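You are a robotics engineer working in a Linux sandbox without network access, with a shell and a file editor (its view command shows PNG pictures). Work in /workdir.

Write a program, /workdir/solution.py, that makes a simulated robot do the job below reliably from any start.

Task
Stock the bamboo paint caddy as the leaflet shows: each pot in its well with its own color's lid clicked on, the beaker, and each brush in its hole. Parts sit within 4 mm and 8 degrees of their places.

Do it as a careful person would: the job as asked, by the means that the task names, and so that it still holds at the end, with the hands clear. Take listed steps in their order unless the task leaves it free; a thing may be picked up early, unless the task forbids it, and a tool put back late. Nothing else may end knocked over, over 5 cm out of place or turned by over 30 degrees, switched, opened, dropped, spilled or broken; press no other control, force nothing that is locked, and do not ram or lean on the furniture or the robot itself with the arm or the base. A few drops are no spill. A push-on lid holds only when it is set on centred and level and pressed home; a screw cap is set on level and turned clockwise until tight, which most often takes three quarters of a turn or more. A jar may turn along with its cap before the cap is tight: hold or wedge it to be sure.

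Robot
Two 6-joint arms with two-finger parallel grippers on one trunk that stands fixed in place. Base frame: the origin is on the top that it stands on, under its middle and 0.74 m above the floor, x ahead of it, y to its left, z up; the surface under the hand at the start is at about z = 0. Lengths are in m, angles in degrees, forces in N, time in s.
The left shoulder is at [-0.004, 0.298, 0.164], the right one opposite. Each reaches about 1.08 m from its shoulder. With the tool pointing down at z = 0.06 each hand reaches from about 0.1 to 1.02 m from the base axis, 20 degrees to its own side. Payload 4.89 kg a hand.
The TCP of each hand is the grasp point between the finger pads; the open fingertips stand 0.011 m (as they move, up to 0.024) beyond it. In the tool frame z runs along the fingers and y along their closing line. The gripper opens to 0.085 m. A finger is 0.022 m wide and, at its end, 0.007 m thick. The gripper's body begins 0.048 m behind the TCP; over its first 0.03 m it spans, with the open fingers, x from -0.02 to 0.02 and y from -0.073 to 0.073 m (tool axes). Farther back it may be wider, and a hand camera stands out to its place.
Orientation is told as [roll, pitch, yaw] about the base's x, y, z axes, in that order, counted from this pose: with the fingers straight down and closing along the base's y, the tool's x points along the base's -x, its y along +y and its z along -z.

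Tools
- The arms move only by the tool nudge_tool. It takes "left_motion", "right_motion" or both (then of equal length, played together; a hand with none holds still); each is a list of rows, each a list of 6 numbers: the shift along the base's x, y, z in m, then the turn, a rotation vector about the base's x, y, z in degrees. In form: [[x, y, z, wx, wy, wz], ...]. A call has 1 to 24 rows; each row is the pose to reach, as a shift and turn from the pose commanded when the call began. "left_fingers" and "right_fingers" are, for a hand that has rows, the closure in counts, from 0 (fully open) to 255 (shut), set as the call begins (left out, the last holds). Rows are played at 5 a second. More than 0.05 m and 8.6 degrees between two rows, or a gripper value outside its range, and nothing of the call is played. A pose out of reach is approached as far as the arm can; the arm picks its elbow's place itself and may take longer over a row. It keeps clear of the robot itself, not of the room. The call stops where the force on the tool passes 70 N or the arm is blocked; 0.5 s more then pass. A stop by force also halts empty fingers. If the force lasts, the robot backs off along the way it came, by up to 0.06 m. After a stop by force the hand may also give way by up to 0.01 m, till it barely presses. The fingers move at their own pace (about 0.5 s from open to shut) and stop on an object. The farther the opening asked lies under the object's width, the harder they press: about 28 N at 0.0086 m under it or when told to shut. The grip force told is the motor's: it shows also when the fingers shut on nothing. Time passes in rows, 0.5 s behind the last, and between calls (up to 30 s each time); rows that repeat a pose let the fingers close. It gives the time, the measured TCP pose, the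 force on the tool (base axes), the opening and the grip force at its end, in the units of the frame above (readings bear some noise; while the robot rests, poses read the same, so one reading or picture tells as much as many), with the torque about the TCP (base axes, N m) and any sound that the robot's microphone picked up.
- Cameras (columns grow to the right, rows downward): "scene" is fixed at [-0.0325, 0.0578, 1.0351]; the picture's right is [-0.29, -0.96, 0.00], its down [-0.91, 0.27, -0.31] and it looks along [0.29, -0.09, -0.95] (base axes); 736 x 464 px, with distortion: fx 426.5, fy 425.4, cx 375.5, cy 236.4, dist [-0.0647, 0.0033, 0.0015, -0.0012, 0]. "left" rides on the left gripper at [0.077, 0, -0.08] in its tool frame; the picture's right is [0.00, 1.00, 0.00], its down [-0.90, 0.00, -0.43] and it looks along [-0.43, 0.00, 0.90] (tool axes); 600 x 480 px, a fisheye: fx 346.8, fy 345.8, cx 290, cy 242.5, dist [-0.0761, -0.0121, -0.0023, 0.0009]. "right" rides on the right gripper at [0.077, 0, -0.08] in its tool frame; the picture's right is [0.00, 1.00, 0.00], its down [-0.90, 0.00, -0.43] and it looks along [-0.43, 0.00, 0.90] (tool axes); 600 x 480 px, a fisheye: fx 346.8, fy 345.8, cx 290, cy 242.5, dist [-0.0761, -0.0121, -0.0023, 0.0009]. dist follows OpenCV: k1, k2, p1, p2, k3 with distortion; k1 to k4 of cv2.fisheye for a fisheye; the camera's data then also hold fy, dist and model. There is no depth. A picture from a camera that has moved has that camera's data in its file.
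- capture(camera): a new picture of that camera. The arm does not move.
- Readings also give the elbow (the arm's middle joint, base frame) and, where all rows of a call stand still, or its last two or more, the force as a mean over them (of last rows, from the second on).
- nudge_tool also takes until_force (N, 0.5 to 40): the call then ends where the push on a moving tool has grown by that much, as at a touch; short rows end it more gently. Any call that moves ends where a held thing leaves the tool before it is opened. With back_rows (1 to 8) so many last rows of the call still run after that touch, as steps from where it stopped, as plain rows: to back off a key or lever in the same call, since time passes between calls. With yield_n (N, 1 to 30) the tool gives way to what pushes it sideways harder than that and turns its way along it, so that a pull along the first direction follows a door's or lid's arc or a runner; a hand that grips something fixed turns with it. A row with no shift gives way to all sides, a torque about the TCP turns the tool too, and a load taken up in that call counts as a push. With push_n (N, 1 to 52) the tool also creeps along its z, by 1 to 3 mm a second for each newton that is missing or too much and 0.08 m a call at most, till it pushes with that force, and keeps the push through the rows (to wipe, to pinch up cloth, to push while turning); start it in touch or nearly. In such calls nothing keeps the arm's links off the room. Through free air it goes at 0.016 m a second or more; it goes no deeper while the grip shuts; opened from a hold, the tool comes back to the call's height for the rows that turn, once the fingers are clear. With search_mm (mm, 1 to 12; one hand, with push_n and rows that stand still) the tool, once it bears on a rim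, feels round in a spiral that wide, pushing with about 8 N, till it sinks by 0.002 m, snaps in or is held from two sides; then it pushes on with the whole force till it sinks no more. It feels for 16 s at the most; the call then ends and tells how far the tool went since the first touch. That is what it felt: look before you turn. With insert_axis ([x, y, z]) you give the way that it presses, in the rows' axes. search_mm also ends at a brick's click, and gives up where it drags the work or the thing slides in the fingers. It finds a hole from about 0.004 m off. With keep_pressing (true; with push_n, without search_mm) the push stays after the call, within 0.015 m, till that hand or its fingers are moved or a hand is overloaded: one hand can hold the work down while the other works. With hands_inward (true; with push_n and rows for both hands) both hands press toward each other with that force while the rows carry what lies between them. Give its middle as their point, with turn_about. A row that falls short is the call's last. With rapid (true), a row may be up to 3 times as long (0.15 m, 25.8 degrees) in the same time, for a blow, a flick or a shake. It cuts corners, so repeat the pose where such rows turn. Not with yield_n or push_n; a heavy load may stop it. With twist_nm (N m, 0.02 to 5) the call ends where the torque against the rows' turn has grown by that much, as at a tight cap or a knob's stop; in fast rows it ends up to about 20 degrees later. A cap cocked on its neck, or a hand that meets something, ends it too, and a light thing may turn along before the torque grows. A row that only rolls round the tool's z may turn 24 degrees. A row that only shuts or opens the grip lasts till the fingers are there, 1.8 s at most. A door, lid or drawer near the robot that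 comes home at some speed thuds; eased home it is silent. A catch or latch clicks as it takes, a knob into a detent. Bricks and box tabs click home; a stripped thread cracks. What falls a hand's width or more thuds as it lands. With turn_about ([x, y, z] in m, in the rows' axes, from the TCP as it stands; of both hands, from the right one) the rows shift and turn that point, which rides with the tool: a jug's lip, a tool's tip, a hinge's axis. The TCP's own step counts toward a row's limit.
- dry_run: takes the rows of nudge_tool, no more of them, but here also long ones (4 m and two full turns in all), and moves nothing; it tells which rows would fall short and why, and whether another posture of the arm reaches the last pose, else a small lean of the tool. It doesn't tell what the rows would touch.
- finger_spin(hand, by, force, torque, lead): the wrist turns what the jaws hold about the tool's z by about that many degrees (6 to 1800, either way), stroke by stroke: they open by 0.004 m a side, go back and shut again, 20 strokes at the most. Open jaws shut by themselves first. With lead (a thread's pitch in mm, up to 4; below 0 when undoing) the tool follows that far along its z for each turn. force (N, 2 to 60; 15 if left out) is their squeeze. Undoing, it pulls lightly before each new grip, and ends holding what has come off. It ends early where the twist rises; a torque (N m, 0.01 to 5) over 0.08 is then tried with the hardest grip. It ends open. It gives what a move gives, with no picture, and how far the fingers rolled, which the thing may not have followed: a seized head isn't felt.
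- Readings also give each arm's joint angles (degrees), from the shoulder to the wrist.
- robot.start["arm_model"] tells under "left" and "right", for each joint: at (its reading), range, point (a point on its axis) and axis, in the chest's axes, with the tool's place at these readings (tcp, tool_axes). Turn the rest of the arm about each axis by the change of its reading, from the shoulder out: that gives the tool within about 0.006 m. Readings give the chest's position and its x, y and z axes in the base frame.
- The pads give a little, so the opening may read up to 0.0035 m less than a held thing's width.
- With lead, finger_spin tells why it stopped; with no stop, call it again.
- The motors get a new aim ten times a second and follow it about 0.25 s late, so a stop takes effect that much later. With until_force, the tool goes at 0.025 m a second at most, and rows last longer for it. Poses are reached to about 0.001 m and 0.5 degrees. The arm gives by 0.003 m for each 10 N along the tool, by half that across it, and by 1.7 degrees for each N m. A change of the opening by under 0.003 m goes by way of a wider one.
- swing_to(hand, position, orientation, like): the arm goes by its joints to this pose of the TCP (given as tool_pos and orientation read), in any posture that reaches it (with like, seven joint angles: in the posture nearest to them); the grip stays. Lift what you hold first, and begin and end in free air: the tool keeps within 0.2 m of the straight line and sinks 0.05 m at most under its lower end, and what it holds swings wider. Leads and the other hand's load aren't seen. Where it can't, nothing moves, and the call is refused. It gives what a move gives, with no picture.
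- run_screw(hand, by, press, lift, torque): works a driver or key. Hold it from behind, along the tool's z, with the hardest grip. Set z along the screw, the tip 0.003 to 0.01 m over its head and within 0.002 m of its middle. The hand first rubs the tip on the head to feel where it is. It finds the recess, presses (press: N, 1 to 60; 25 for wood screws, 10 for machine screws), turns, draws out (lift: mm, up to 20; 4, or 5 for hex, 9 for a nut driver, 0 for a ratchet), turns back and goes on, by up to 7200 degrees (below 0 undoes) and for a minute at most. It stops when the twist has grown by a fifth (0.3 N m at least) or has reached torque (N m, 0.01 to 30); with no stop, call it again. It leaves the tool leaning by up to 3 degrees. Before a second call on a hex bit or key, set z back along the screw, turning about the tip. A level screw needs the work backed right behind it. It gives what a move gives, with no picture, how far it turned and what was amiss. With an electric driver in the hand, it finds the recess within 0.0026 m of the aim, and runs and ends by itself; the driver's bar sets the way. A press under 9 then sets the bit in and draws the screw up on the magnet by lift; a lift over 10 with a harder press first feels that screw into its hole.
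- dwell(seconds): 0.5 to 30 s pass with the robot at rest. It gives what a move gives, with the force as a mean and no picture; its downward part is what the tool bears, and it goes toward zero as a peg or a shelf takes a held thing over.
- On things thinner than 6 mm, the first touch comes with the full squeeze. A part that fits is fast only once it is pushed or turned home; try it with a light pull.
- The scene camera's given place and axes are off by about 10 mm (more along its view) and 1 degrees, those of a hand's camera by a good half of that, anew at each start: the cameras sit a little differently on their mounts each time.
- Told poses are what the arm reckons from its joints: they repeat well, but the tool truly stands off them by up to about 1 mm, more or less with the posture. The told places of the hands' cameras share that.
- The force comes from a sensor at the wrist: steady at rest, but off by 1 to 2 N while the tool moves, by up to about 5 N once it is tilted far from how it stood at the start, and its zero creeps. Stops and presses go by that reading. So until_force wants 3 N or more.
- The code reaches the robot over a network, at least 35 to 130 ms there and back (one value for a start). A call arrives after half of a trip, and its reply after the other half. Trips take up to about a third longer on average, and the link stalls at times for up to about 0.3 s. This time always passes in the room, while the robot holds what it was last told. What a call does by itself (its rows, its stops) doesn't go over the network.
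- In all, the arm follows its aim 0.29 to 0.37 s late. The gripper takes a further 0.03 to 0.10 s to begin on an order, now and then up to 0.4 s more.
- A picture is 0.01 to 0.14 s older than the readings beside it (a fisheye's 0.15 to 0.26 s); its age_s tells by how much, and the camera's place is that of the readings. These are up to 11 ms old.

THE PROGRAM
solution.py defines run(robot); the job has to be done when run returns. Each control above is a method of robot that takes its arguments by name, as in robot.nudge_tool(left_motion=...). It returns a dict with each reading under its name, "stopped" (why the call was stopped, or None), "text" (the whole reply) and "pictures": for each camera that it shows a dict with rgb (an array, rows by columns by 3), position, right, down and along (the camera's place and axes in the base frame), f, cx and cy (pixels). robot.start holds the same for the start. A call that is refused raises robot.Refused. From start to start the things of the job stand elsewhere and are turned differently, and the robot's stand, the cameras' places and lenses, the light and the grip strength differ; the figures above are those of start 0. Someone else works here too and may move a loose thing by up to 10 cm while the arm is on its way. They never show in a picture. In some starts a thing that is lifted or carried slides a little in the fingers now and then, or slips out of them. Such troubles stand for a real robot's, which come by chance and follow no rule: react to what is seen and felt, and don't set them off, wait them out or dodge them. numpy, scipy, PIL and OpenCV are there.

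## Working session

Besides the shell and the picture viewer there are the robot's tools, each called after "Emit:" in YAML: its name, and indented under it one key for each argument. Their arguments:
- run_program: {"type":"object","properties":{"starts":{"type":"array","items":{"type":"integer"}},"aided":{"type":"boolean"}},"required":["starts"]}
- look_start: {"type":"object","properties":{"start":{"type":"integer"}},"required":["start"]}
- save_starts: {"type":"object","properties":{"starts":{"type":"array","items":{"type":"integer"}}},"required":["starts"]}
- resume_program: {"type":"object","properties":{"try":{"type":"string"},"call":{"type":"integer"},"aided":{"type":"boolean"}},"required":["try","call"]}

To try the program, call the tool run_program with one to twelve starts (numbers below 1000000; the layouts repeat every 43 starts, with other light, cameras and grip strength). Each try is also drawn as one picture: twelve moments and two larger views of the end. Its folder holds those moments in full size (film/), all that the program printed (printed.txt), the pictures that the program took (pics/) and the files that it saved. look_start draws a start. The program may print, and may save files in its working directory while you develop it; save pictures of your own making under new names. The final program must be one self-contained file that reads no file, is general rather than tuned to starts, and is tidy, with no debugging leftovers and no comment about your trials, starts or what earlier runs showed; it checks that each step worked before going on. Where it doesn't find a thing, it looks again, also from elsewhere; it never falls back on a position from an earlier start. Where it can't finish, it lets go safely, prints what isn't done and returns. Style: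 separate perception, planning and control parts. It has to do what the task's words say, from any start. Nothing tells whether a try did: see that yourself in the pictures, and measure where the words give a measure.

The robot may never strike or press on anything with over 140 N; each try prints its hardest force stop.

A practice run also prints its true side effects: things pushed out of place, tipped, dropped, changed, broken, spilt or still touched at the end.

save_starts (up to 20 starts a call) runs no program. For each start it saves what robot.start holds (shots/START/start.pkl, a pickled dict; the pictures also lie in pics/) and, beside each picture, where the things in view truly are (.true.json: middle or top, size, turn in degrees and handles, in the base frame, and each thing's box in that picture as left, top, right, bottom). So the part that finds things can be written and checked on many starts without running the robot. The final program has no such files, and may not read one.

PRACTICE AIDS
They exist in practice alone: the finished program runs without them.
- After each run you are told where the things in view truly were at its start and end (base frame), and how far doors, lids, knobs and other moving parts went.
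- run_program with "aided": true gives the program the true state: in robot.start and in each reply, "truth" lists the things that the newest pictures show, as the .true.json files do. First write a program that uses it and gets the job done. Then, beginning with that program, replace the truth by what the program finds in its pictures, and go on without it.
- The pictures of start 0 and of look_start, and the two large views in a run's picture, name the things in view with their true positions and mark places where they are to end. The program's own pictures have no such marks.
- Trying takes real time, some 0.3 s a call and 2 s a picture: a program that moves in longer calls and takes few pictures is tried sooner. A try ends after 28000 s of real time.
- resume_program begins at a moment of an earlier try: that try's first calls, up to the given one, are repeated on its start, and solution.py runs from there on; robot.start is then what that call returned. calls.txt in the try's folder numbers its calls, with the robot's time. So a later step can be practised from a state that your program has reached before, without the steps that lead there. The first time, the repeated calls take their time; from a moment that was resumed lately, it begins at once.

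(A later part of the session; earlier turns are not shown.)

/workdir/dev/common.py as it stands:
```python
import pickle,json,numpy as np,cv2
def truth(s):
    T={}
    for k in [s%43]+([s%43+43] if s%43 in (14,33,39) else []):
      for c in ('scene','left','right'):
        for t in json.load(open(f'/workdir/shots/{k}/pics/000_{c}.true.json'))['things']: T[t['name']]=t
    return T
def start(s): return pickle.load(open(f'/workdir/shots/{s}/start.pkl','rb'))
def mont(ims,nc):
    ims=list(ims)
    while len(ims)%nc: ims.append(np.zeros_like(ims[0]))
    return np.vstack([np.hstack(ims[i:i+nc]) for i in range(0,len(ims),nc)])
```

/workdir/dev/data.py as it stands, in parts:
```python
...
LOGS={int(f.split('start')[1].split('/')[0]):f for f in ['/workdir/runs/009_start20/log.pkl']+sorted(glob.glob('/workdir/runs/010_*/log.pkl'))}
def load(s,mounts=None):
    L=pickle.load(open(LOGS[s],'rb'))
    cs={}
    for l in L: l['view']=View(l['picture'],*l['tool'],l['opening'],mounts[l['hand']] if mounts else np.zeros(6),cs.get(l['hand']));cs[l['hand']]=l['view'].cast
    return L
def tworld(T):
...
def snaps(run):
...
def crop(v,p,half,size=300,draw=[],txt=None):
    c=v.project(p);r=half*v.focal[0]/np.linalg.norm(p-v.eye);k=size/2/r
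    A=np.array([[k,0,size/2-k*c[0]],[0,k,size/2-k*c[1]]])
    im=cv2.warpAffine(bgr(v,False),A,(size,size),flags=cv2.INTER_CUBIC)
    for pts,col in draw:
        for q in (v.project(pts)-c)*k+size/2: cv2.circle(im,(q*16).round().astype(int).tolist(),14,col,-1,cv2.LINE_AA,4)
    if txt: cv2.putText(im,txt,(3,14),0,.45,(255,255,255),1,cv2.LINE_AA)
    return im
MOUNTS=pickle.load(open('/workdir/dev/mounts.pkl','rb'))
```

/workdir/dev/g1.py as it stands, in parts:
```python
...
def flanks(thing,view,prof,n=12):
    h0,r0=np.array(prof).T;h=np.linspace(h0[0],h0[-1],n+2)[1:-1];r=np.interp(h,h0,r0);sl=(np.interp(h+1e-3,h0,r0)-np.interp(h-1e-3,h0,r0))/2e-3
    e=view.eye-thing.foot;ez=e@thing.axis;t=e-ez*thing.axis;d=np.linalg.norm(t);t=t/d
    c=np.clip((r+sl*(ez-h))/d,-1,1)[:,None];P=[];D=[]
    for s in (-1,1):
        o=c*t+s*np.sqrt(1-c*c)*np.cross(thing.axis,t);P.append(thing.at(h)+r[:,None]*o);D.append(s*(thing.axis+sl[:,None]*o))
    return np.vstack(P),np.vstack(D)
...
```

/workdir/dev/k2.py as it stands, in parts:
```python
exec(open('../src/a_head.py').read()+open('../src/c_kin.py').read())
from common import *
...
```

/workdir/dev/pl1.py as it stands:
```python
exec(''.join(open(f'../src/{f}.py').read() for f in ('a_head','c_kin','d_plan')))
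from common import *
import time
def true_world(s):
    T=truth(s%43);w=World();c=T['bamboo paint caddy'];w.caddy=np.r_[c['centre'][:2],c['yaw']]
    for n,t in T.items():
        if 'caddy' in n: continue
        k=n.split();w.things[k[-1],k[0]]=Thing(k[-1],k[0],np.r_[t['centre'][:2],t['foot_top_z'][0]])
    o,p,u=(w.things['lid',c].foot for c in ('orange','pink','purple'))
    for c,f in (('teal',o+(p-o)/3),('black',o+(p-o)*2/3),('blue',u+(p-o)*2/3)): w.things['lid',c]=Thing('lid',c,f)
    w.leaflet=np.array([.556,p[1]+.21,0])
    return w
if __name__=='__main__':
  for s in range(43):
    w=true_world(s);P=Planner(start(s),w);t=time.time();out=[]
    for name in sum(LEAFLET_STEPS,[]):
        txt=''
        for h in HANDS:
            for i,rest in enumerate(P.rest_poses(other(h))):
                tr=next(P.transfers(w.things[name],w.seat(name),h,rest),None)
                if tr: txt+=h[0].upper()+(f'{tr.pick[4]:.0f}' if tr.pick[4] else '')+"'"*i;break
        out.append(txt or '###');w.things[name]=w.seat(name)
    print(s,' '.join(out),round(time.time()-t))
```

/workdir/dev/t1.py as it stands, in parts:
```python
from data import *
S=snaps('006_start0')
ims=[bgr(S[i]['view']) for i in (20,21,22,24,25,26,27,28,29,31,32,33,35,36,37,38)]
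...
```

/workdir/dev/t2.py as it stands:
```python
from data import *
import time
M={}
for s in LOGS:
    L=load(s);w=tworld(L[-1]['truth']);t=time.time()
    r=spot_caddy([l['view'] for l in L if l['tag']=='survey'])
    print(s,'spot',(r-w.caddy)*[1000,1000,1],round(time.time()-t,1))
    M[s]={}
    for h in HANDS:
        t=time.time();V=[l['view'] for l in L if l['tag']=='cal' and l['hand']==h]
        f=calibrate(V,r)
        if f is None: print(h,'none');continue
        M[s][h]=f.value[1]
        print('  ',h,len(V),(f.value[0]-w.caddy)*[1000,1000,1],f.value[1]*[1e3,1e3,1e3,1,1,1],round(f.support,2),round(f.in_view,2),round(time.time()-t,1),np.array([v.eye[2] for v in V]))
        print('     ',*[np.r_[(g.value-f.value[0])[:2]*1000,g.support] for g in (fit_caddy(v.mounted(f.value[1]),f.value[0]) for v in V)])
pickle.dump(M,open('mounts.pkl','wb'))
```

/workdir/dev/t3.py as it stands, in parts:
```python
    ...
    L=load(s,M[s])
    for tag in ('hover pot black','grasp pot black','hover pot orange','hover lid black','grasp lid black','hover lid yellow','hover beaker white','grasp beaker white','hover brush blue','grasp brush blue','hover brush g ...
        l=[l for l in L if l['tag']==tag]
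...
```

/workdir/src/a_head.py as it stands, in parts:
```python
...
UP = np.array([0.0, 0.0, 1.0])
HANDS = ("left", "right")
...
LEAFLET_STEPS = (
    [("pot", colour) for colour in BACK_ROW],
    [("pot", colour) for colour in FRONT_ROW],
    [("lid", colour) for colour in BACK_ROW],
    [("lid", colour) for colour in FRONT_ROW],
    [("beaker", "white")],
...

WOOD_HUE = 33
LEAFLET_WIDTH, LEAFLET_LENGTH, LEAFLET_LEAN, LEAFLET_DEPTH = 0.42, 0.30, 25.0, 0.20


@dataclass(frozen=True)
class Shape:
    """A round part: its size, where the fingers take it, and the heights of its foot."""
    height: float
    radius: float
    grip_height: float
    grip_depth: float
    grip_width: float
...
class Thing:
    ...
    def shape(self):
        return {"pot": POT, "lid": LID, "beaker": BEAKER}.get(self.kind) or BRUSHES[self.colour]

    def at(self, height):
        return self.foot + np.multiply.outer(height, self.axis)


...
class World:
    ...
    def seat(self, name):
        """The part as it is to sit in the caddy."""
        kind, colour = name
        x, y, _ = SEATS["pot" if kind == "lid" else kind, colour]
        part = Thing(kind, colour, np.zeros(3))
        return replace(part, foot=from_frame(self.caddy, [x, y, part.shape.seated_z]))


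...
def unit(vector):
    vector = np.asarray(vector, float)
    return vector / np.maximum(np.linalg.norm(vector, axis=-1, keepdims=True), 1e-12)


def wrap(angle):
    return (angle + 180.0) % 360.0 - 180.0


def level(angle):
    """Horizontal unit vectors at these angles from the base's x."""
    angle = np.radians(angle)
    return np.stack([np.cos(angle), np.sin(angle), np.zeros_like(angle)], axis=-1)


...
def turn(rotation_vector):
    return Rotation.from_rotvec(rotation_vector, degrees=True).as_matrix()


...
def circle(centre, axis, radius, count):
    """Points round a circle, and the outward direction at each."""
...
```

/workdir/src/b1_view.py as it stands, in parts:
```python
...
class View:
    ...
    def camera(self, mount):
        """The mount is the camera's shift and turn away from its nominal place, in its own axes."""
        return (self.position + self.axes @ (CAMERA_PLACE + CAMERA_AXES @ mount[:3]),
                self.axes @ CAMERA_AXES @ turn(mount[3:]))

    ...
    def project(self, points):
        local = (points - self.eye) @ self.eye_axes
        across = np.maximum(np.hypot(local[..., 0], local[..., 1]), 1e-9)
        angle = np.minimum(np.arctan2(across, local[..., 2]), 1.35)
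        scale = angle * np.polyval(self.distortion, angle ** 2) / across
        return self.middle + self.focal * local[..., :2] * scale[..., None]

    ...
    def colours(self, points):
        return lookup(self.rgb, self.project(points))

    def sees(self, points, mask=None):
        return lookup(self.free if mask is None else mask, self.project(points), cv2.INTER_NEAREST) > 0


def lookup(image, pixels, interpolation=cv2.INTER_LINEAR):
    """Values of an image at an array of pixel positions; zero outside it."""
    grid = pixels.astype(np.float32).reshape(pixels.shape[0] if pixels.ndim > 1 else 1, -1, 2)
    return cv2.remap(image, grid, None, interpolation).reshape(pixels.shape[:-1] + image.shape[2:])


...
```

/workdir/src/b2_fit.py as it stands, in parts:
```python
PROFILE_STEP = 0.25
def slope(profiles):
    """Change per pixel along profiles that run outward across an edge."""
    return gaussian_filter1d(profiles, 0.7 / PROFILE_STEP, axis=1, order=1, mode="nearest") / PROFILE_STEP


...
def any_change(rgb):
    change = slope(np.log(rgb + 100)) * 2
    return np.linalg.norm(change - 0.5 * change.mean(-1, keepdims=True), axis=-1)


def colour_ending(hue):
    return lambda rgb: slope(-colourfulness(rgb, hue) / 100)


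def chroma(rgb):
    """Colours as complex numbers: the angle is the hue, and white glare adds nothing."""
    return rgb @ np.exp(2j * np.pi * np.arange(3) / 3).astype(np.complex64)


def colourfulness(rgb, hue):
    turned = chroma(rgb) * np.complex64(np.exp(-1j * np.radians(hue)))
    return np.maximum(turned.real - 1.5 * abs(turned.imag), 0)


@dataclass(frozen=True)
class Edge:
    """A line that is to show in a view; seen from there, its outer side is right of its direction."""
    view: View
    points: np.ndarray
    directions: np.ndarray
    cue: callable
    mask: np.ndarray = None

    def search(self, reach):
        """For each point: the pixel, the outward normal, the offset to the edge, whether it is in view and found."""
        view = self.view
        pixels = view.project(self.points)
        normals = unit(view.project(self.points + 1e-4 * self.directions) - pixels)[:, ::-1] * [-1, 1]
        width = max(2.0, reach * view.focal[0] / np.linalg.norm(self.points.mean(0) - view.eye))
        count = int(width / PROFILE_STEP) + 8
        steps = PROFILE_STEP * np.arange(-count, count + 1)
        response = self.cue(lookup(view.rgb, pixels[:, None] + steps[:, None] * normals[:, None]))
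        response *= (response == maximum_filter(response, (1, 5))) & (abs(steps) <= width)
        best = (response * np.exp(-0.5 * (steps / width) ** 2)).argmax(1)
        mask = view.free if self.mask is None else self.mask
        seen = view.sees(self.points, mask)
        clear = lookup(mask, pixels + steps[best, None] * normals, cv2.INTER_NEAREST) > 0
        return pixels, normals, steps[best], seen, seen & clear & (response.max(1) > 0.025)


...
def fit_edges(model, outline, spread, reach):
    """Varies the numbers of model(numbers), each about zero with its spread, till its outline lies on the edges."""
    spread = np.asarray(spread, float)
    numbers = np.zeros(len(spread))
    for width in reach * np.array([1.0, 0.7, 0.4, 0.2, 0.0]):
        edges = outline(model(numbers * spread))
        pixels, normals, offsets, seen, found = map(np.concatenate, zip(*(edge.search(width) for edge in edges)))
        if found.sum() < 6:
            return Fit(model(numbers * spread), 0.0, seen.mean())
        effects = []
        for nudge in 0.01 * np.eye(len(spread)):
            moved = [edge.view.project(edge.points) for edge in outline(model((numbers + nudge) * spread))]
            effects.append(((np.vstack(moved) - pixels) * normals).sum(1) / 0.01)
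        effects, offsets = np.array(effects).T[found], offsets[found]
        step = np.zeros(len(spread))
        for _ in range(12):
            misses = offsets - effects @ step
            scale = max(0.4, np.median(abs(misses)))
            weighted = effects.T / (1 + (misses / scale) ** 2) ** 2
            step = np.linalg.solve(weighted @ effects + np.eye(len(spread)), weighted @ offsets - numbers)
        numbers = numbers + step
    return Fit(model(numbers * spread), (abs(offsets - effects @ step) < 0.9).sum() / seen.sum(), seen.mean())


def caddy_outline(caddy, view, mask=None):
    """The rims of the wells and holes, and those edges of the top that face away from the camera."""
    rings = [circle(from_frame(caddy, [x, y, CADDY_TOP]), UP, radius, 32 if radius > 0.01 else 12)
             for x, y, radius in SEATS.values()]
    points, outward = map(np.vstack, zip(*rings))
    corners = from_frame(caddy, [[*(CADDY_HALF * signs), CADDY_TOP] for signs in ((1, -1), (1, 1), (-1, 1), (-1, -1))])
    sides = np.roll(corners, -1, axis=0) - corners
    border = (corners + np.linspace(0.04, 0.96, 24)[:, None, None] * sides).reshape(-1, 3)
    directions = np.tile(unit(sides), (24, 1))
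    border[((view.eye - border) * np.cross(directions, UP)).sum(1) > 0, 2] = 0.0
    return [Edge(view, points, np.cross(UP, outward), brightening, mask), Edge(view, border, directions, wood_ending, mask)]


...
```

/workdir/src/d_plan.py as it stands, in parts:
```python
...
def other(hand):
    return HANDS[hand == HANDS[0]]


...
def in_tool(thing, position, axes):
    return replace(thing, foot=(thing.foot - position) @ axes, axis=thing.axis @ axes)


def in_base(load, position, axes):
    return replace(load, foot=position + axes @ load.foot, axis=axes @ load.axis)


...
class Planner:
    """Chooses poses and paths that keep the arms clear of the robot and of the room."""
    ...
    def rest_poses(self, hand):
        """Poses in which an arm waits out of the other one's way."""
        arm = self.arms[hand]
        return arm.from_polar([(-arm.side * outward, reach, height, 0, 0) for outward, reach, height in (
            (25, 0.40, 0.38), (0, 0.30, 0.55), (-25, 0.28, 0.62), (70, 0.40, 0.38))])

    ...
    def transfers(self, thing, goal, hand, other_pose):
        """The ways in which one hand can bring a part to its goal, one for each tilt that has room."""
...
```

```bash
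cd /workdir/dev && cat > g2.py <<'E'
from g1 import *
HU={'red':0,'green':122,'blue':230}
FER={'red':.100,'green':.090,'blue':.080}
def brush(t,v,g,lo):
    K=np.array([0,.15,.3,.5,.7,.85,1])*g[0];prof=np.c_[K,g[1:]]
    hs=np.linspace(lo,g[0],20);pr=np.c_[hs,np.interp(hs,*prof.T)]
    cue=colour_ending(HU[t.colour]);m=np.ones_like(v.free)
    E=[Edge(v,*flanks(t,v,pr,24),cue,m)]
    e=v.eye-t.foot;tw=unit(e-(e@t.axis)*t.axis);a=np.radians(np.linspace(-55,55,9))[:,None];o=np.cos(a)*tw+np.sin(a)*np.cross(t.axis,tw)
    E.append(Edge(v,t.at(g[0])+g[-1]*o,-np.cross(t.axis,o),cue,m))
    if lo==0: E.append(Edge(v,t.at(0)+g[1]*o,np.cross(t.axis,o),cue,m))
    return E
ims=[]
S=snaps('006_start0');W=tworld(truth(0))
def go(t,V,lo,sp):
    g0=np.array([FER[t.colour],.003,.004,.005,.0058,.0062,.006,.0055])
    r=fit_edges(lambda c:(replace(t,foot=t.foot+c[:3]),g0+c[3:]),lambda x:[e for v in V for e in brush(x[0],v,x[1],lo)],sp+[.002]+[.001]*7,.002)
    print(t.colour,np.r_[(r.value[0].foot-t.foot)*1e3,r.value[1]*1e3,r.support,len(V)],np.degrees(np.angle(chroma(V[-1].colours(t.at(np.linspace(.03,.07,9)))).sum())))
    ims.append(crop(V[-1],t.at(.05),.03,450,[(e.points,(0,255,255)) for e in brush(r.value[0],V[-1],r.value[1],lo)]))
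    return r.value[0]
for c,i in (('red',35),('blue',41)):
    t=W.things['brush',c];t=go(t,[S[i]['view'],S[i+1]['view']],.03,[.003,.003,1e-5])
    ld=in_tool(t,S[i+1]['view'].position,S[i+1]['view'].axes)
    for j in (2,3):
        v=S[i+j]['view'];go(in_base(ld,v.position,v.axes),[v],0,[.003,.003,1e-5])
for s in (3,11,33,20):
    L=load(s,MOUNTS[s])
    for c in HU:
        t=tworld(L[-1]['truth']).things['brush',c]
        V=[m['view'] for m in L if m['hand']=='right' and (m['view'].sees(t.at(np.array([.03,.1]))).all() or m['tag'].endswith('brush '+c)) and np.linalg.norm(m['view'].eye-t.foot)<.36 and np.linalg.norm((m['view'].eye-t.foot)[:2])>.06]
        go(t,V,.03,[.003,.003,1e-5])
cv2.imwrite('v1.png',mont(ims[:8],4))
E
python g2.py
```

```text
red [ 0.26  0.75 -0.   99.51  3.    4.    4.87  5.96  6.03  5.93  5.5   0.82  2.  ] 2.8096437
red [ -1.05  -0.42   0.   100.32   3.34   4.59   5.03   5.74   6.22   5.79   5.29   0.8    1.  ] 1.6910131
red [ -0.41  -1.13   0.   100.43   3.38   4.52   5.13   5.7    6.19   5.5    5.11   0.8    1.  ] 1.4711707
blue [ 0.09  0.43  0.   80.06  3.    4.    4.8   5.36  5.81  6.05  5.35  0.9   2.  ] -131.85963
blue [-0.09 -0.09  0.   80.02  3.24  4.47  5.01  5.72  5.95  6.2   5.49  0.74  1.  ] -132.19519
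blue [-0.27 -0.41 -0.   80.17  3.03  4.12  4.7   5.2   5.95  6.01  5.11  0.83  1.  ] -130.53024
red [  0.04  -0.37   0.   100.1    3.     4.     4.99   5.72   6.27   5.79   5.49   1.     1.  ] 1.8850412
green [ 1.   -0.59 -0.   88.9   3.    4.    4.33  5.2   6.03  5.47  6.06  0.69  4.  ] 121.8147
blue [ 0.16 -0.55 -0.   79.82  3.    4.    4.82  5.27  5.75  6.06  5.46  0.88  2.  ] -130.76189
red [ 0.19  1.   -0.   99.93  3.    4.    5.11  5.84  6.08  5.59  5.22  0.96  2.  ] 2.0287685
green [ 1.19 -0.21 -0.   89.15  3.    4.    4.74  5.19  5.9   5.51  5.51  0.67  3.  ] 123.355835
blue [-0.38 -0.08 -0.   79.87  3.    4.    4.73  5.31  5.83  6.05  5.43  0.93  2.  ] -130.4873
red [  0.38   0.97   0.   100.05   3.     4.     5.13   5.87   6.33   5.77   5.36   1.     1.  ] 2.7260048
green [ 1.41 -0.88 -0.   89.35  3.    4.    4.68  5.36  6.17  5.35  5.99  0.7   5.  ] 124.170616
blue [-0.21  0.49  0.   80.63  3.    4.    4.75  5.26  5.82  6.08  5.02  0.84  3.  ] -131.29668Traceback (most recent call last):
  File "/workdir/dev/g2.py", line 31, in <module>
    go(t,V,.03,[.003,.003,1e-5])
    ~~^^^^^^^^^^^^^^^^^^^^^^^^^^
  File "/workdir/dev/g2.py", line 17, in go
    r=fit_edges(lambda c:(replace(t,foot=t.foot+c[:3]),g0+c[3:]),lambda x:[e for v in V for e in brush(x[0],v,x[1],lo)],sp+[.002]+[.001]*7,.002)
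  File "<string>", line 355, in fit_edges
ValueError: not enough values to unpack (expected 5, got 0)
```

View /workdir/dev/v1.png

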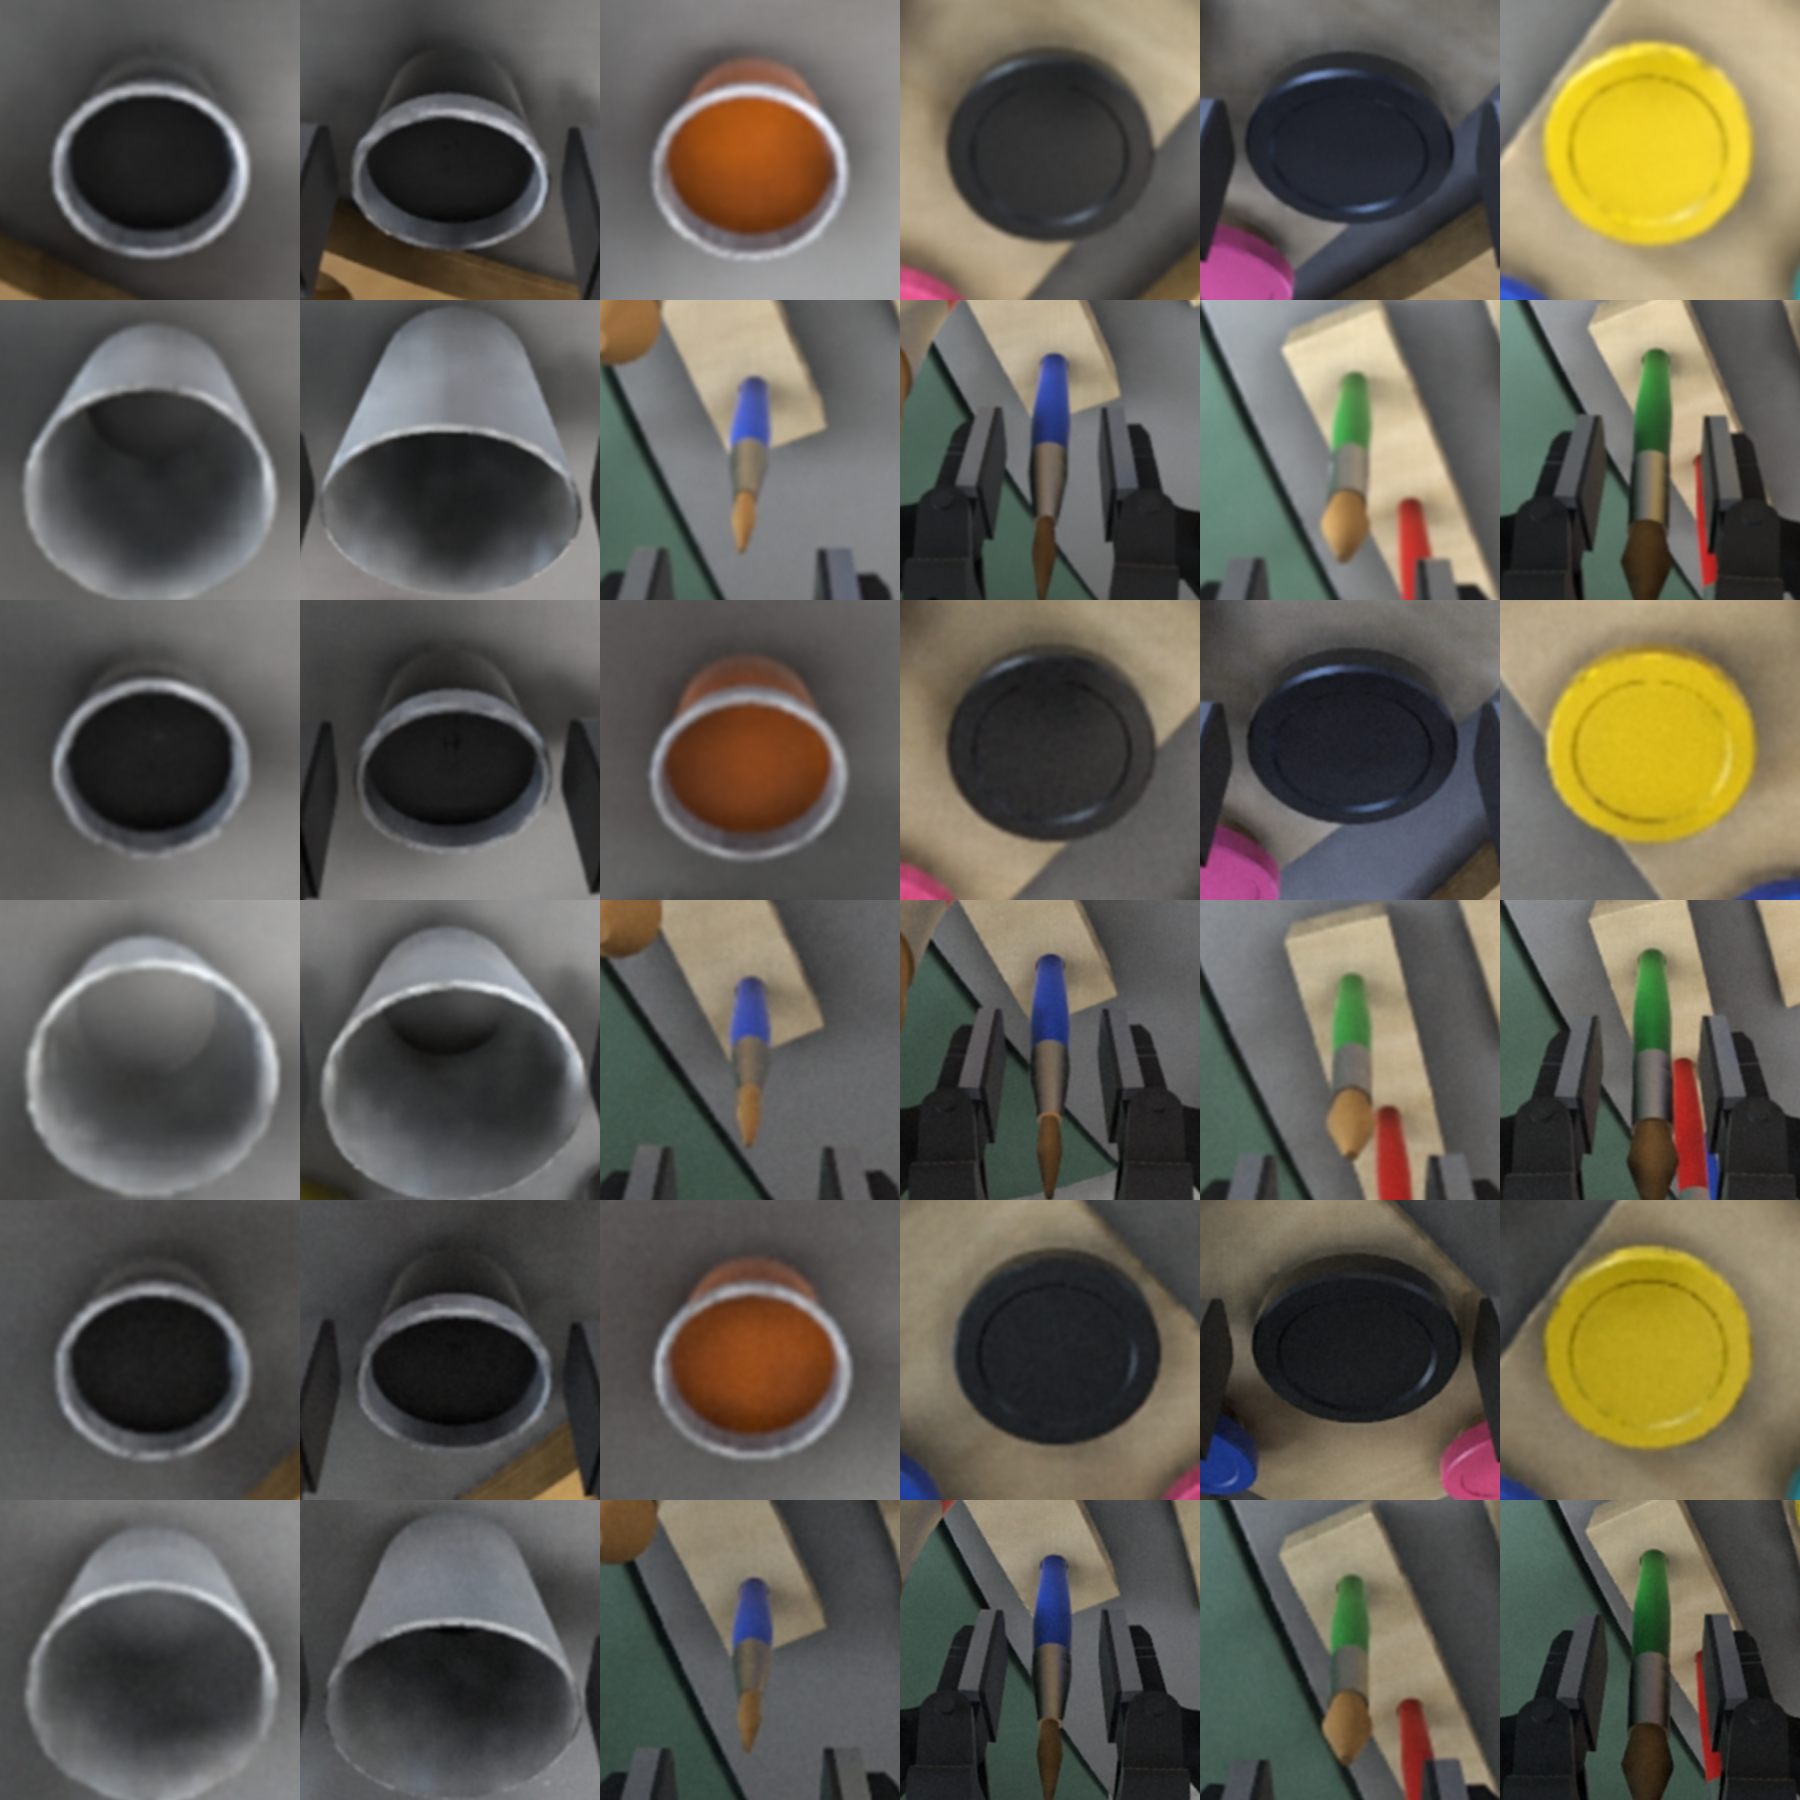

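```bash
cd /workdir && python - <<'E'
s=open('src/b2_fit.py').read()
s=s.replace('''    change = slope(np.log(rgb + 100)) * 2
    return np.linalg.norm(change - 0.5 * change.mean(-1, keepdims=True), axis=-1)
''','''    change = slope(np.log(rgb + 30)) * 1.3
    return np.linalg.norm(change - 0.4 * change.mean(-1, keepdims=True), axis=-1)


def dark_line(rgb):
    return slope(slope(np.log(rgb.mean(-1) + 30))) * 2.5


def bright_line(rgb):
    return -dark_line(rgb)
''')
s=s.replace("slope(-colourfulness(rgb, hue) / 100)","slope(-colourfulness(rgb, hue) / (rgb.max(-1) + 40))")
s=s.replace("count = int(width / PROFILE_STEP) + 8","count = int(width / PROFILE_STEP) + 10")
s+='''def ring_edge(view, thing, rings, cue, pick=np.argmax):
    """In each direction the outermost of these rings (height, radius), or the innermost with argmin."""
    _, outward = circle(thing.foot, thing.axis, 0.0, 40)
    heights, radii = np.transpose(rings)
    eye = view.eye - thing.foot
    shown = pick((radii - (outward @ eye)[:, None]) / (eye @ thing.axis - heights), axis=1)
    return Edge(view, thing.at(heights[shown]) + radii[shown, None] * outward, np.cross(thing.axis, outward), cue)


def facing(view, thing):
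    """Directions across a thing's axis: toward the camera, and to the camera's right."""
    aside = unit(np.cross(thing.axis, view.eye - thing.foot))
    return np.cross(aside, thing.axis), aside


def flank_edge(view, thing, profile, heights, cue):
    """Both flanks, at these heights, of a turned shape whose profile is given as (height, radius)."""
    toward, aside = facing(view, thing)
    radii, above = (np.interp(heights + rise, *np.transpose(profile))[:, None] for rise in (0.0, 0.001))
    flare = (above - radii) / 0.001
    eye = view.eye - thing.at(heights)
    cosine = np.clip((radii + flare * (eye @ thing.axis)[:, None]) / (eye @ toward)[:, None], -1, 1)
    outward = [cosine * toward + side * np.sqrt(1 - cosine ** 2) * aside for side in (-1, 1)]
    return Edge(view, np.vstack([thing.at(heights) + radii * way for way in outward]),
                np.vstack([side * (thing.axis + flare * way) for side, way in zip((-1, 1), outward)]), cue)


def arc_edge(view, thing, height, radius, cue, sense=1):
    """The arc of a ring that faces the camera; its outer side is below it, or above it with sense -1."""
    toward, aside = facing(view, thing)
    angles = np.radians(np.linspace(-55, 55, 11))[:, None]
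    outward = np.cos(angles) * toward + np.sin(angles) * aside
    return Edge(view, thing.at(height) + radius * outward, sense * np.cross(thing.axis, outward), cue)


def thing_outline(thing, view, sunk):
    """The lines of a part that show well; a sunk one has its foot hidden in a well or hole."""
    if thing.kind == "pot":
        edges = [ring_edge(view, thing, POT_PAINT, whitening, np.argmin), ring_edge(view, thing, [POT_RIM], bright_line)]
        foot = arc_edge(view, thing, *POT_FOOT, any_change)
    elif thing.kind == "lid":
        return [ring_edge(view, thing, LID_SIDE, any_change), ring_edge(view, thing, [LID_GROOVE], dark_line)]
    elif thing.kind == "beaker":
        edges = [ring_edge(view, thing, [BEAKER_RIM], bright_line),
                 flank_edge(view, thing, BEAKER_WALL, np.linspace(0.018, 0.055, 10), any_change)]
        foot = arc_edge(view, thing, *BEAKER_WALL[0], any_change)
    else:
        cue, length = colour_ending(BRUSH_HUES[thing.colour]), thing.shape.height - BRUSH_HEAD
        profile = BRUSH_HANDLE + [(length, 0.0054)]
        edges = [flank_edge(view, thing, profile, np.linspace(0.028 if sunk else 0.006, length - 0.004, 20), cue),
                 arc_edge(view, thing, *profile[-1], cue, -1)]
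        foot = arc_edge(view, thing, *profile[0], cue)
    return edges if sunk else edges + [foot]


def fit_thing(views, thing, reach, rise=0.0003, lean=0.3, sunk=True):
    """Fits a part to its outlines; its height and its axis are known to within rise and lean."""
    pivot = thing.shape.grip_height

    def moved(change):
        axis = turn([*change[3:], 0.0]) @ thing.axis
        return replace(thing, foot=thing.at(pivot) + change[:3] - pivot * axis, axis=axis)

    return fit_edges(moved, lambda part: [edge for view in views for edge in thing_outline(part, view, sunk)],
                     (reach, reach, rise, lean, lean), reach)


'''
open('src/b2_fit.py','w').write(s)
s=open('src/a_head.py').read()
s=s.replace('''WOOD_HUE = 33
''','''WOOD_HUE = 33
PAINT_HUES = {"orange": 22, "yellow": 50, "teal": 184, "blue": 227, "purple": 270, "pink": 338}
BRUSH_HUES = {"red": 2, "green": 123, "blue": 229}

# Lines that show on the parts, as (height above the foot, radius).
POT_PAINT, POT_RIM, POT_FOOT = [(0.0360, 0.0197), (0.0286, 0.0190)], (0.0355, 0.0209), (0.001, 0.0170)
LID_SIDE, LID_GROOVE = [(0.0, 0.0249), (0.0069, 0.0249)], (0.0078, 0.0185)
BEAKER_RIM, BEAKER_WALL = (0.0623, 0.0260), [(0.0, 0.0207), (0.060, 0.0266)]
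BRUSH_HANDLE, BRUSH_HEAD = [(0.0, 0.0032), (0.012, 0.0043), (0.050, 0.0057), (0.068, 0.0061)], 0.050

''')
open('src/a_head.py','w').write(s)
E
cd dev && cat > t5.py <<'E'
# accuracy and support of single-view fits from perturbed starts
from data import *
rng=np.random.default_rng(0);R={};bad=[]
for s in LOGS:
    L=load(s,MOUNTS[s])
    for l in L:
        k=l['tag'].split()
        if len(k)<3: continue
        t=tworld(l['truth']).things[k[1],k[2]];v=l['view']
        if s==36 and l['tag']=='grasp pot black': continue
        f0=fit_thing([v],t,.002)
        for i in range(4):
            f=fit_thing([v],replace(t,foot=t.foot+.003*level(rng.uniform(0,360))),.004)
            d=np.linalg.norm(f.value.foot-f0.value.foot)*1e3
            R.setdefault((k[0],k[1]),[]).append([np.linalg.norm((f.value.at(t.shape.grip_height)-t.foot)[:2])*1e3,d,f.support,f.in_view,fit_thing([v],replace(t,foot=t.foot+.02*level(rng.uniform(0,360))),.004).support])
            if d>1: print(s,l['tag'],round(d,1),round(f.support,2),round(f0.support,2))
for k,r in R.items():
    r=np.array(r);print(k,len(r),'med',np.median(r,0),'min',r.min(0),'max',r.max(0))
E
time python t5.py
```

```text
20 grasp beaker white 2.2 0.35 0.45
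20 grasp beaker white 2.2 0.35 0.45
20 hover brush green 2.3 0.57 0.63
20 hover brush green 2.3 0.57 0.63
11 hover brush green 3.2 0.61 0.57
11 hover brush green 2.2 0.61 0.57
11 grasp brush green 1.8 0.59 0.67
11 grasp brush green 1.8 0.59 0.67
11 grasp brush green 1.6 0.59 0.67
24 hover brush green 3.0 0.0 0.0
24 hover brush green 3.0 0.0 0.0
24 hover brush green 3.0 0.0 0.0
24 hover brush green 3.0 0.0 0.0
24 grasp brush green 3.0 0.0 0.0
24 grasp brush green 3.0 0.0 0.0
24 grasp brush green 3.0 0.0 0.0
24 grasp brush green 3.0 0.0 0.0
3 grasp beaker white 1.5 0.47 0.53
3 grasp beaker white 1.6 0.45 0.53
3 grasp beaker white 1.5 0.47 0.53
3 grasp beaker white 1.5 0.47 0.53
3 hover brush green 1.8 0.43 0.51
3 hover brush green 4.5 0.55 0.51
3 grasp brush green 3.0 0.53 0.53
33 hover lid black 4.7 0.29 0.68
33 grasp lid black 5.7 0.27 0.76
33 hover brush green 1.6 0.69 0.8
33 hover brush green 1.4 0.69 0.8
36 hover brush green 1.8 0.59 0.53
36 hover brush green 1.9 0.59 0.53
36 hover brush green 1.9 0.59 0.53
36 hover brush green 1.8 0.59 0.53
36 grasp brush green 2.0 0.67 0.65
5 hover brush green 5.7 0.39 0.53
5 hover brush green 5.7 0.41 0.53
('hover', 'pot') 108 med [0.57 0.03 0.88 1.   0.06] min [0.04 0.   0.71 1.   0.  ] max [1.45 0.12 0.95 1.   0.2 ]
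('grasp', 'pot') 24 med [0.65 0.05 0.61 1.   0.13] min [0.18 0.01 0.47 1.   0.  ] max [1.44 0.59 0.68 1.   0.21]
('hover', 'beaker') 20 med [0.54 0.05 0.79 1.   0.07] min [0.18 0.01 0.67 1.   0.  ] max [0.99 0.28 0.98 1.   0.17]
('grasp', 'beaker') 20 med [0.96 0.58 0.5  1.   0.12] min [0.24 0.02 0.35 0.97 0.  ] max [1.88 2.22 0.72 1.   0.32]
('hover', 'lid') 108 med [0.51 0.02 0.75 1.   0.09] min [0.05 0.   0.29 1.   0.  ] max [3.09 4.74 0.9  1.   0.26]
('grasp', 'lid') 28 med [0.58 0.02 0.78 1.   0.11] min [0.14 0.   0.27 0.96 0.  ] max [4.72 5.68 0.84 1.   0.25]
('hover', 'brush') 56 med [0.66 0.04 0.82 1.   0.  ] min [0.32 0.01 0.   1.   0.  ] max [5.16 5.74 0.96 1.   0.1 ]
('grasp', 'brush') 56 med [0.79 0.04 0.78 1.   0.  ] min [0.36 0.01 0.   1.   0.  ] max [3.   3.   0.98 1.   0.92]
real	0m14.672s
user	0m14.470s
sys	0m0.239s
```

```bash
cd /workdir/dev && cat >> data.py <<'E'
def show(v,t,sunk=True,size=360,half=None,txt=None):
    d=[]
    for e in thing_outline(t,v,sunk):
        px,n,o,seen,found=e.search(0);ok=found&(abs(o)<.9)
        d+=[(e.points[ok],(0,255,0)),(e.points[~ok&seen],(0,0,255)),(e.points[~seen],(255,0,0))]
    return crop(v,t.at(t.shape.height*.55),half or (.036 if t.kind!='brush' else .04),size,[x for x in d if len(x[0])],txt)
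E
cat > t6.py <<'E'
from data import *
ims=[]
for s,tags in ((24,('hover brush green','grasp brush green')),(5,('hover brush green','grasp pot black')),(3,('grasp brush green','grasp beaker white')),(20,('grasp beaker white','hover brush green'))):
    for l in load(s,MOUNTS[s]):
        if l['tag'] in tags:
            t=tworld(l['truth']).things[tuple(l['tag'].split()[1:])];ims.append(show(l['view'],t,size=400,txt=f"{s} {l['tag']}"))
cv2.imwrite('v1.png',mont(ims,4))
E
python t6.py
```

```text
(no output)
```

View /workdir/dev/v1.png

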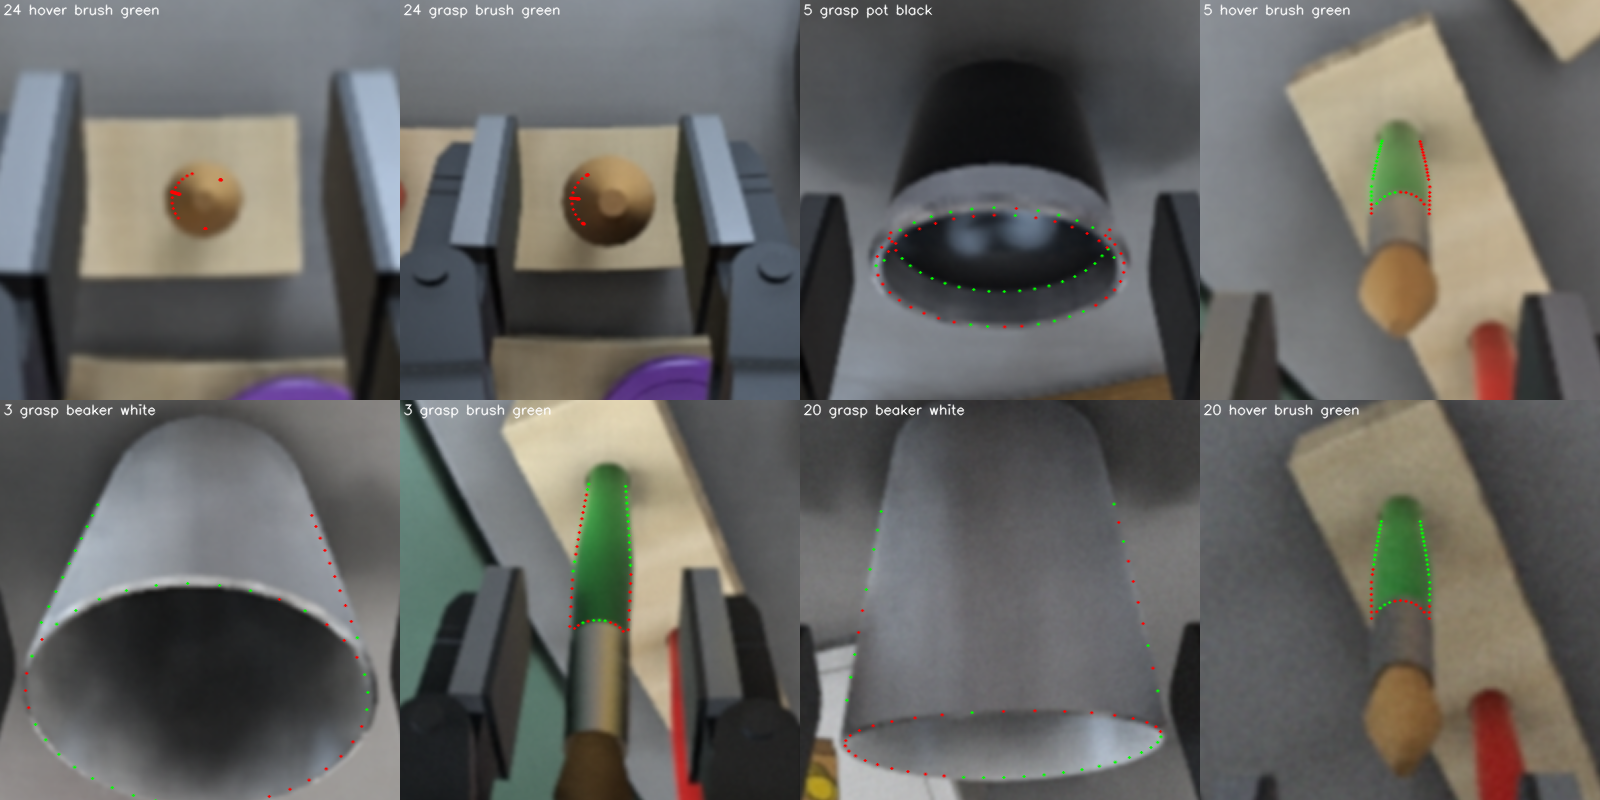

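```bash
cd /workdir && python - <<'E'
s=open('src/b2_fit.py').read()
a=s.index('def colour_ending');b=s.index('def chroma')
s=s[:a]+'''def colour_ending(hue):
    """A cue for the end of this hue that wood does not give."""
    apart = wrap(hue - WOOD_HUE)
    way = np.exp(-1j * np.radians(WOOD_HUE + np.sign(apart) * max(abs(apart), 80)))
    return lambda rgb: slope(-(chroma(rgb) * way).real) / (rgb.mean((1, 2))[:, None] + 20)


'''+s[b:]
a=s.index('    mask: np.ndarray = None');b=s.index('@dataclass(frozen=True)\nclass Fit')
s=s[:a]+'''    shown: object = True

    def search(self, reach):
        """For each point: its pixel, the outward normal and the offset to the edge along it, both
        counted in tolerances, whether the point is in view, and whether an edge was found."""
        view = self.view
        pixels = view.project(self.points)
        normals = unit(view.project(self.points + 1e-4 * self.directions) - pixels)[:, ::-1] * [-1, 1]
        scale = view.focal[0] / np.linalg.norm(self.points.mean(0) - view.eye)
        tolerance = max(0.9, 0.0005 * scale)
        width = max(2.2 * tolerance, reach * scale)
        count = int(width / PROFILE_STEP) + 10
        steps = PROFILE_STEP * np.arange(-count, count + 1)
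        response = self.cue(lookup(view.rgb, pixels[:, None] + steps[:, None] * normals[:, None]))
        response *= (response == maximum_filter(response, (1, 5))) & (abs(steps) <= width)
        offsets = steps[(response * np.exp(-0.5 * (steps / width) ** 2)).argmax(1)]
        seen = view.sees(self.points) & self.shown
        clear = lookup(view.free, pixels + offsets[:, None] * normals, cv2.INTER_NEAREST) > 0
        return pixels, normals / tolerance, offsets / tolerance, seen, seen & clear & (response.max(1) > 0.02)


'''+s[b:]
s=s.replace("< 0.9).sum() / seen.sum()","< 1).sum() / seen.sum()").replace("scale = max(0.4, np.median(abs(misses)))","scale = max(0.8, np.median(abs(misses)))")
s=s.replace("    return [Edge(view, points, np.cross(UP, outward), brightening, mask), Edge(view, border, directions, wood_ending, mask)]",
"    return [Edge(view, points, np.cross(UP, outward), brightening, view.sees(points, mask)),\n            Edge(view, border, directions, wood_ending, view.sees(border, mask))]")
s=s.replace('''"""The rims of the wells and holes, and those edges of the top that face away from the camera."""''','''"""The rims of the wells and holes, and the caddy's border against the table."""''')
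a=s.index('def thing_outline')
s=s[:a]+'''def thing_outline(thing, view, sunk):
    """The lines of a part that show well; a sunk one has its foot hidden in a well or hole."""
    aslant = unit(view.eye - thing.at(thing.shape.height)) @ thing.axis < np.cos(np.radians(15))
    if thing.kind == "lid":
        return [ring_edge(view, thing, LID_SIDE, any_change), ring_edge(view, thing, [LID_GROOVE], dark_line)]
    if thing.kind == "pot":
        top = [ring_edge(view, thing, POT_PAINT, whitening, np.argmin), ring_edge(view, thing, [POT_RIM], bright_line)]
        side = [arc_edge(view, thing, *POT_FOOT, any_change)]
    elif thing.kind == "beaker":
        top = [ring_edge(view, thing, [BEAKER_RIM], bright_line)]
        side = [arc_edge(view, thing, *BEAKER_WALL[0], any_change),
                flank_edge(view, thing, BEAKER_WALL, np.linspace(0.018, 0.055, 10), any_change)]
    else:
        cue, length = colour_ending(BRUSH_HUES[thing.colour]), thing.shape.height - BRUSH_HEAD
        profile = BRUSH_HANDLE + [(length, 0.0054)]
        top = []
        side = [arc_edge(view, thing, *profile[0], cue), arc_edge(view, thing, *profile[-1], cue, -1),
                flank_edge(view, thing, profile, np.linspace(0.028 if sunk else 0.006, length - 0.012, 16), cue)]
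    return top + [replace(edge, shown=aslant) for edge in side[sunk:]]


def fit_thing(views, thing, reach, rise=0.0003, lean=0.3, sunk=True):
    """Fits a part to its outlines; its height and its axis are known to within rise and lean."""
    pivot = thing.shape.grip_height

    def fit_from(shift):
        def moved(change):
            axis = turn([*change[3:], 0.0]) @ thing.axis
            return replace(thing, foot=thing.at(pivot) + shift + change[:3] - pivot * axis, axis=axis)

        return fit_edges(moved, lambda part: [edge for view in views for edge in thing_outline(part, view, sunk)],
                         (reach, reach, rise, lean, lean), reach)

    fits = [fit_from(np.zeros(3))]
    if 0.15 < fits[0].support < 0.6:
        fits += [fit_from(reach * way) for way in level(np.arange(0.0, 360.0, 90.0))]
    return max(fits, key=lambda fit: fit.support)


'''
open('src/b2_fit.py','w').write(s)
E
cd dev && sed -i 's/abs(o)<.9/abs(o)<1/' data.py && python t5.py | tail -22 && python t2.py | grep -v '^      ' | head -9
cat > pl2.py <<'E'
from pl1 import *
import pl1
for s in range(43):
    w=true_world(s);P=Planner(start(s),w);out=[];flag=False
    for name in sum(LEAFLET_STEPS,[]):
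        if name[0]=='brush':
            txt='';best=99
            for h in HANDS:
                tl={int(tr.pick[4]) for rest in P.rest_poses(other(h)) for tr in P.transfers(w.things[name],w.seat(name),h,rest)} if h=='right' or 1 else set()
                txt+=h[0].upper()+str(sorted(tl)).replace(' ','');best=min([best]+[abs(t) for t in tl])
            if best>0: out.append(name[1]+txt)
        w.things[name]=w.seat(name)
    if out: print(s,*out,flush=True)
E
time python pl2.py
```

```text
24 hover brush green 3.0 0.0 0.0
24 hover brush green 3.0 0.0 0.0
24 hover brush green 3.0 0.0 0.0
24 grasp brush green 3.0 0.0 0.0
24 grasp brush green 3.0 0.0 0.0
24 grasp brush green 3.0 0.0 0.0
24 grasp brush green 3.0 0.0 0.0
3 grasp beaker white 1.2 0.65 0.65
3 grasp beaker white 1.3 0.63 0.65
3 grasp beaker white 1.2 0.63 0.65
3 grasp beaker white 1.2 0.62 0.65
33 grasp brush green 1.6 0.72 0.98
5 hover brush blue 1.6 0.74 0.93
5 grasp brush blue 1.8 0.74 1.0
('hover', 'pot') 108 med [0.56 0.02 0.91 1.   0.09] min [0.03 0.   0.75 1.   0.  ] max [1.33 0.06 0.96 1.   0.3 ]
('grasp', 'pot') 24 med [0.65 0.04 0.79 1.   0.24] min [0.24 0.02 0.61 1.   0.1 ] max [1.38 0.32 0.86 1.   0.35]
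('hover', 'beaker') 20 med [0.44 0.03 0.91 1.   0.12] min [0.34 0.   0.8  1.   0.  ] max [0.85 0.06 1.   1.   0.3 ]
('grasp', 'beaker') 20 med [0.79 0.03 0.78 0.98 0.17] min [0.59 0.01 0.62 0.98 0.  ] max [1.08 1.3  0.98 1.   0.52]
('hover', 'lid') 108 med [0.5  0.02 0.78 1.   0.11] min [0.05 0.   0.65 1.   0.  ] max [1.73 0.06 0.9  1.   0.34]
('grasp', 'lid') 28 med [0.61 0.01 0.83 1.   0.27] min [0.15 0.   0.75 1.   0.09] max [1.64 0.02 0.88 1.   0.48]
('hover', 'brush') 56 med [0.48 0.04 0.98 1.   0.  ] min [0.1  0.01 0.   0.   0.  ] max [3.   3.   1.   1.   0.37]
('grasp', 'brush') 56 med [0.63 0.03 0.98 1.   0.  ] min [0.21 0.01 0.   0.   0.  ] max [3. 3. 1. 1. 1.]
20 spot [ -4.   3. 179.] 0.4
   left 3 [  0.38  -0.44 360.2 ] [-6.27 -3.55  0.23 -0.59  0.11  0.05] 0.95 0.91 1.2 [0.27 0.19 0.24]
   right 4 [  0.07  -0.13 360.66] [ 0.89  1.38  4.72 -0.44  0.17  0.15] 0.98 0.93 1.5 [0.23 0.29 0.21 0.23]
11 spot [ -1.   1. 180.] 0.3
   left 4 [  0.35  -0.13 359.86] [-4.57  0.29 -6.81 -0.21  0.51  0.47] 0.95 0.94 1.5 [0.24 0.29 0.21 0.23]
   right 4 [  0.17   0.03 360.7 ] [ 0.49 -0.31 -2.73 -0.25  0.3  -0.3 ] 0.99 0.94 1.5 [0.23 0.29 0.21 0.23]
24 spot [ 1. -5.  1.] 0.4
   left 4 [-0.29 -0.66  0.64] [-5.13  0.4   5.45  0.31  1.29 -0.22] 0.9 0.92 1.5 [0.23 0.29 0.21 0.23]
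   right 4 [-0.11 -0.71  0.26] [-2.13  0.21 -3.67 -0.22 -0.09  0.15] 0.99 0.94 1.4 [0.23 0.29 0.21 0.23]
5 greenL[40]R[-30,-20,-10,10,20,30] redL[]R[-30,30]
6 blueL[-30,-20,20,30,40]R[-30,-20,-10,10,20,30,40] greenL[-20]R[-20,-10,20]
12 redL[]R[-30,-20,20,30]
17 greenL[-30,-20,-10,10,20,30,40]R[-30,-20,-10,10,20,30,40]
22 greenL[-30,-20,-10,10,20,30,40]R[-30,-20,-10,10,20,30,40]
34 greenL[-30,-20,-10,10,20,30,40]R[-30,-20,-10,10,20,30,40]
real	4m45.914s
user	4m44.102s
sys	0m0.128s
```

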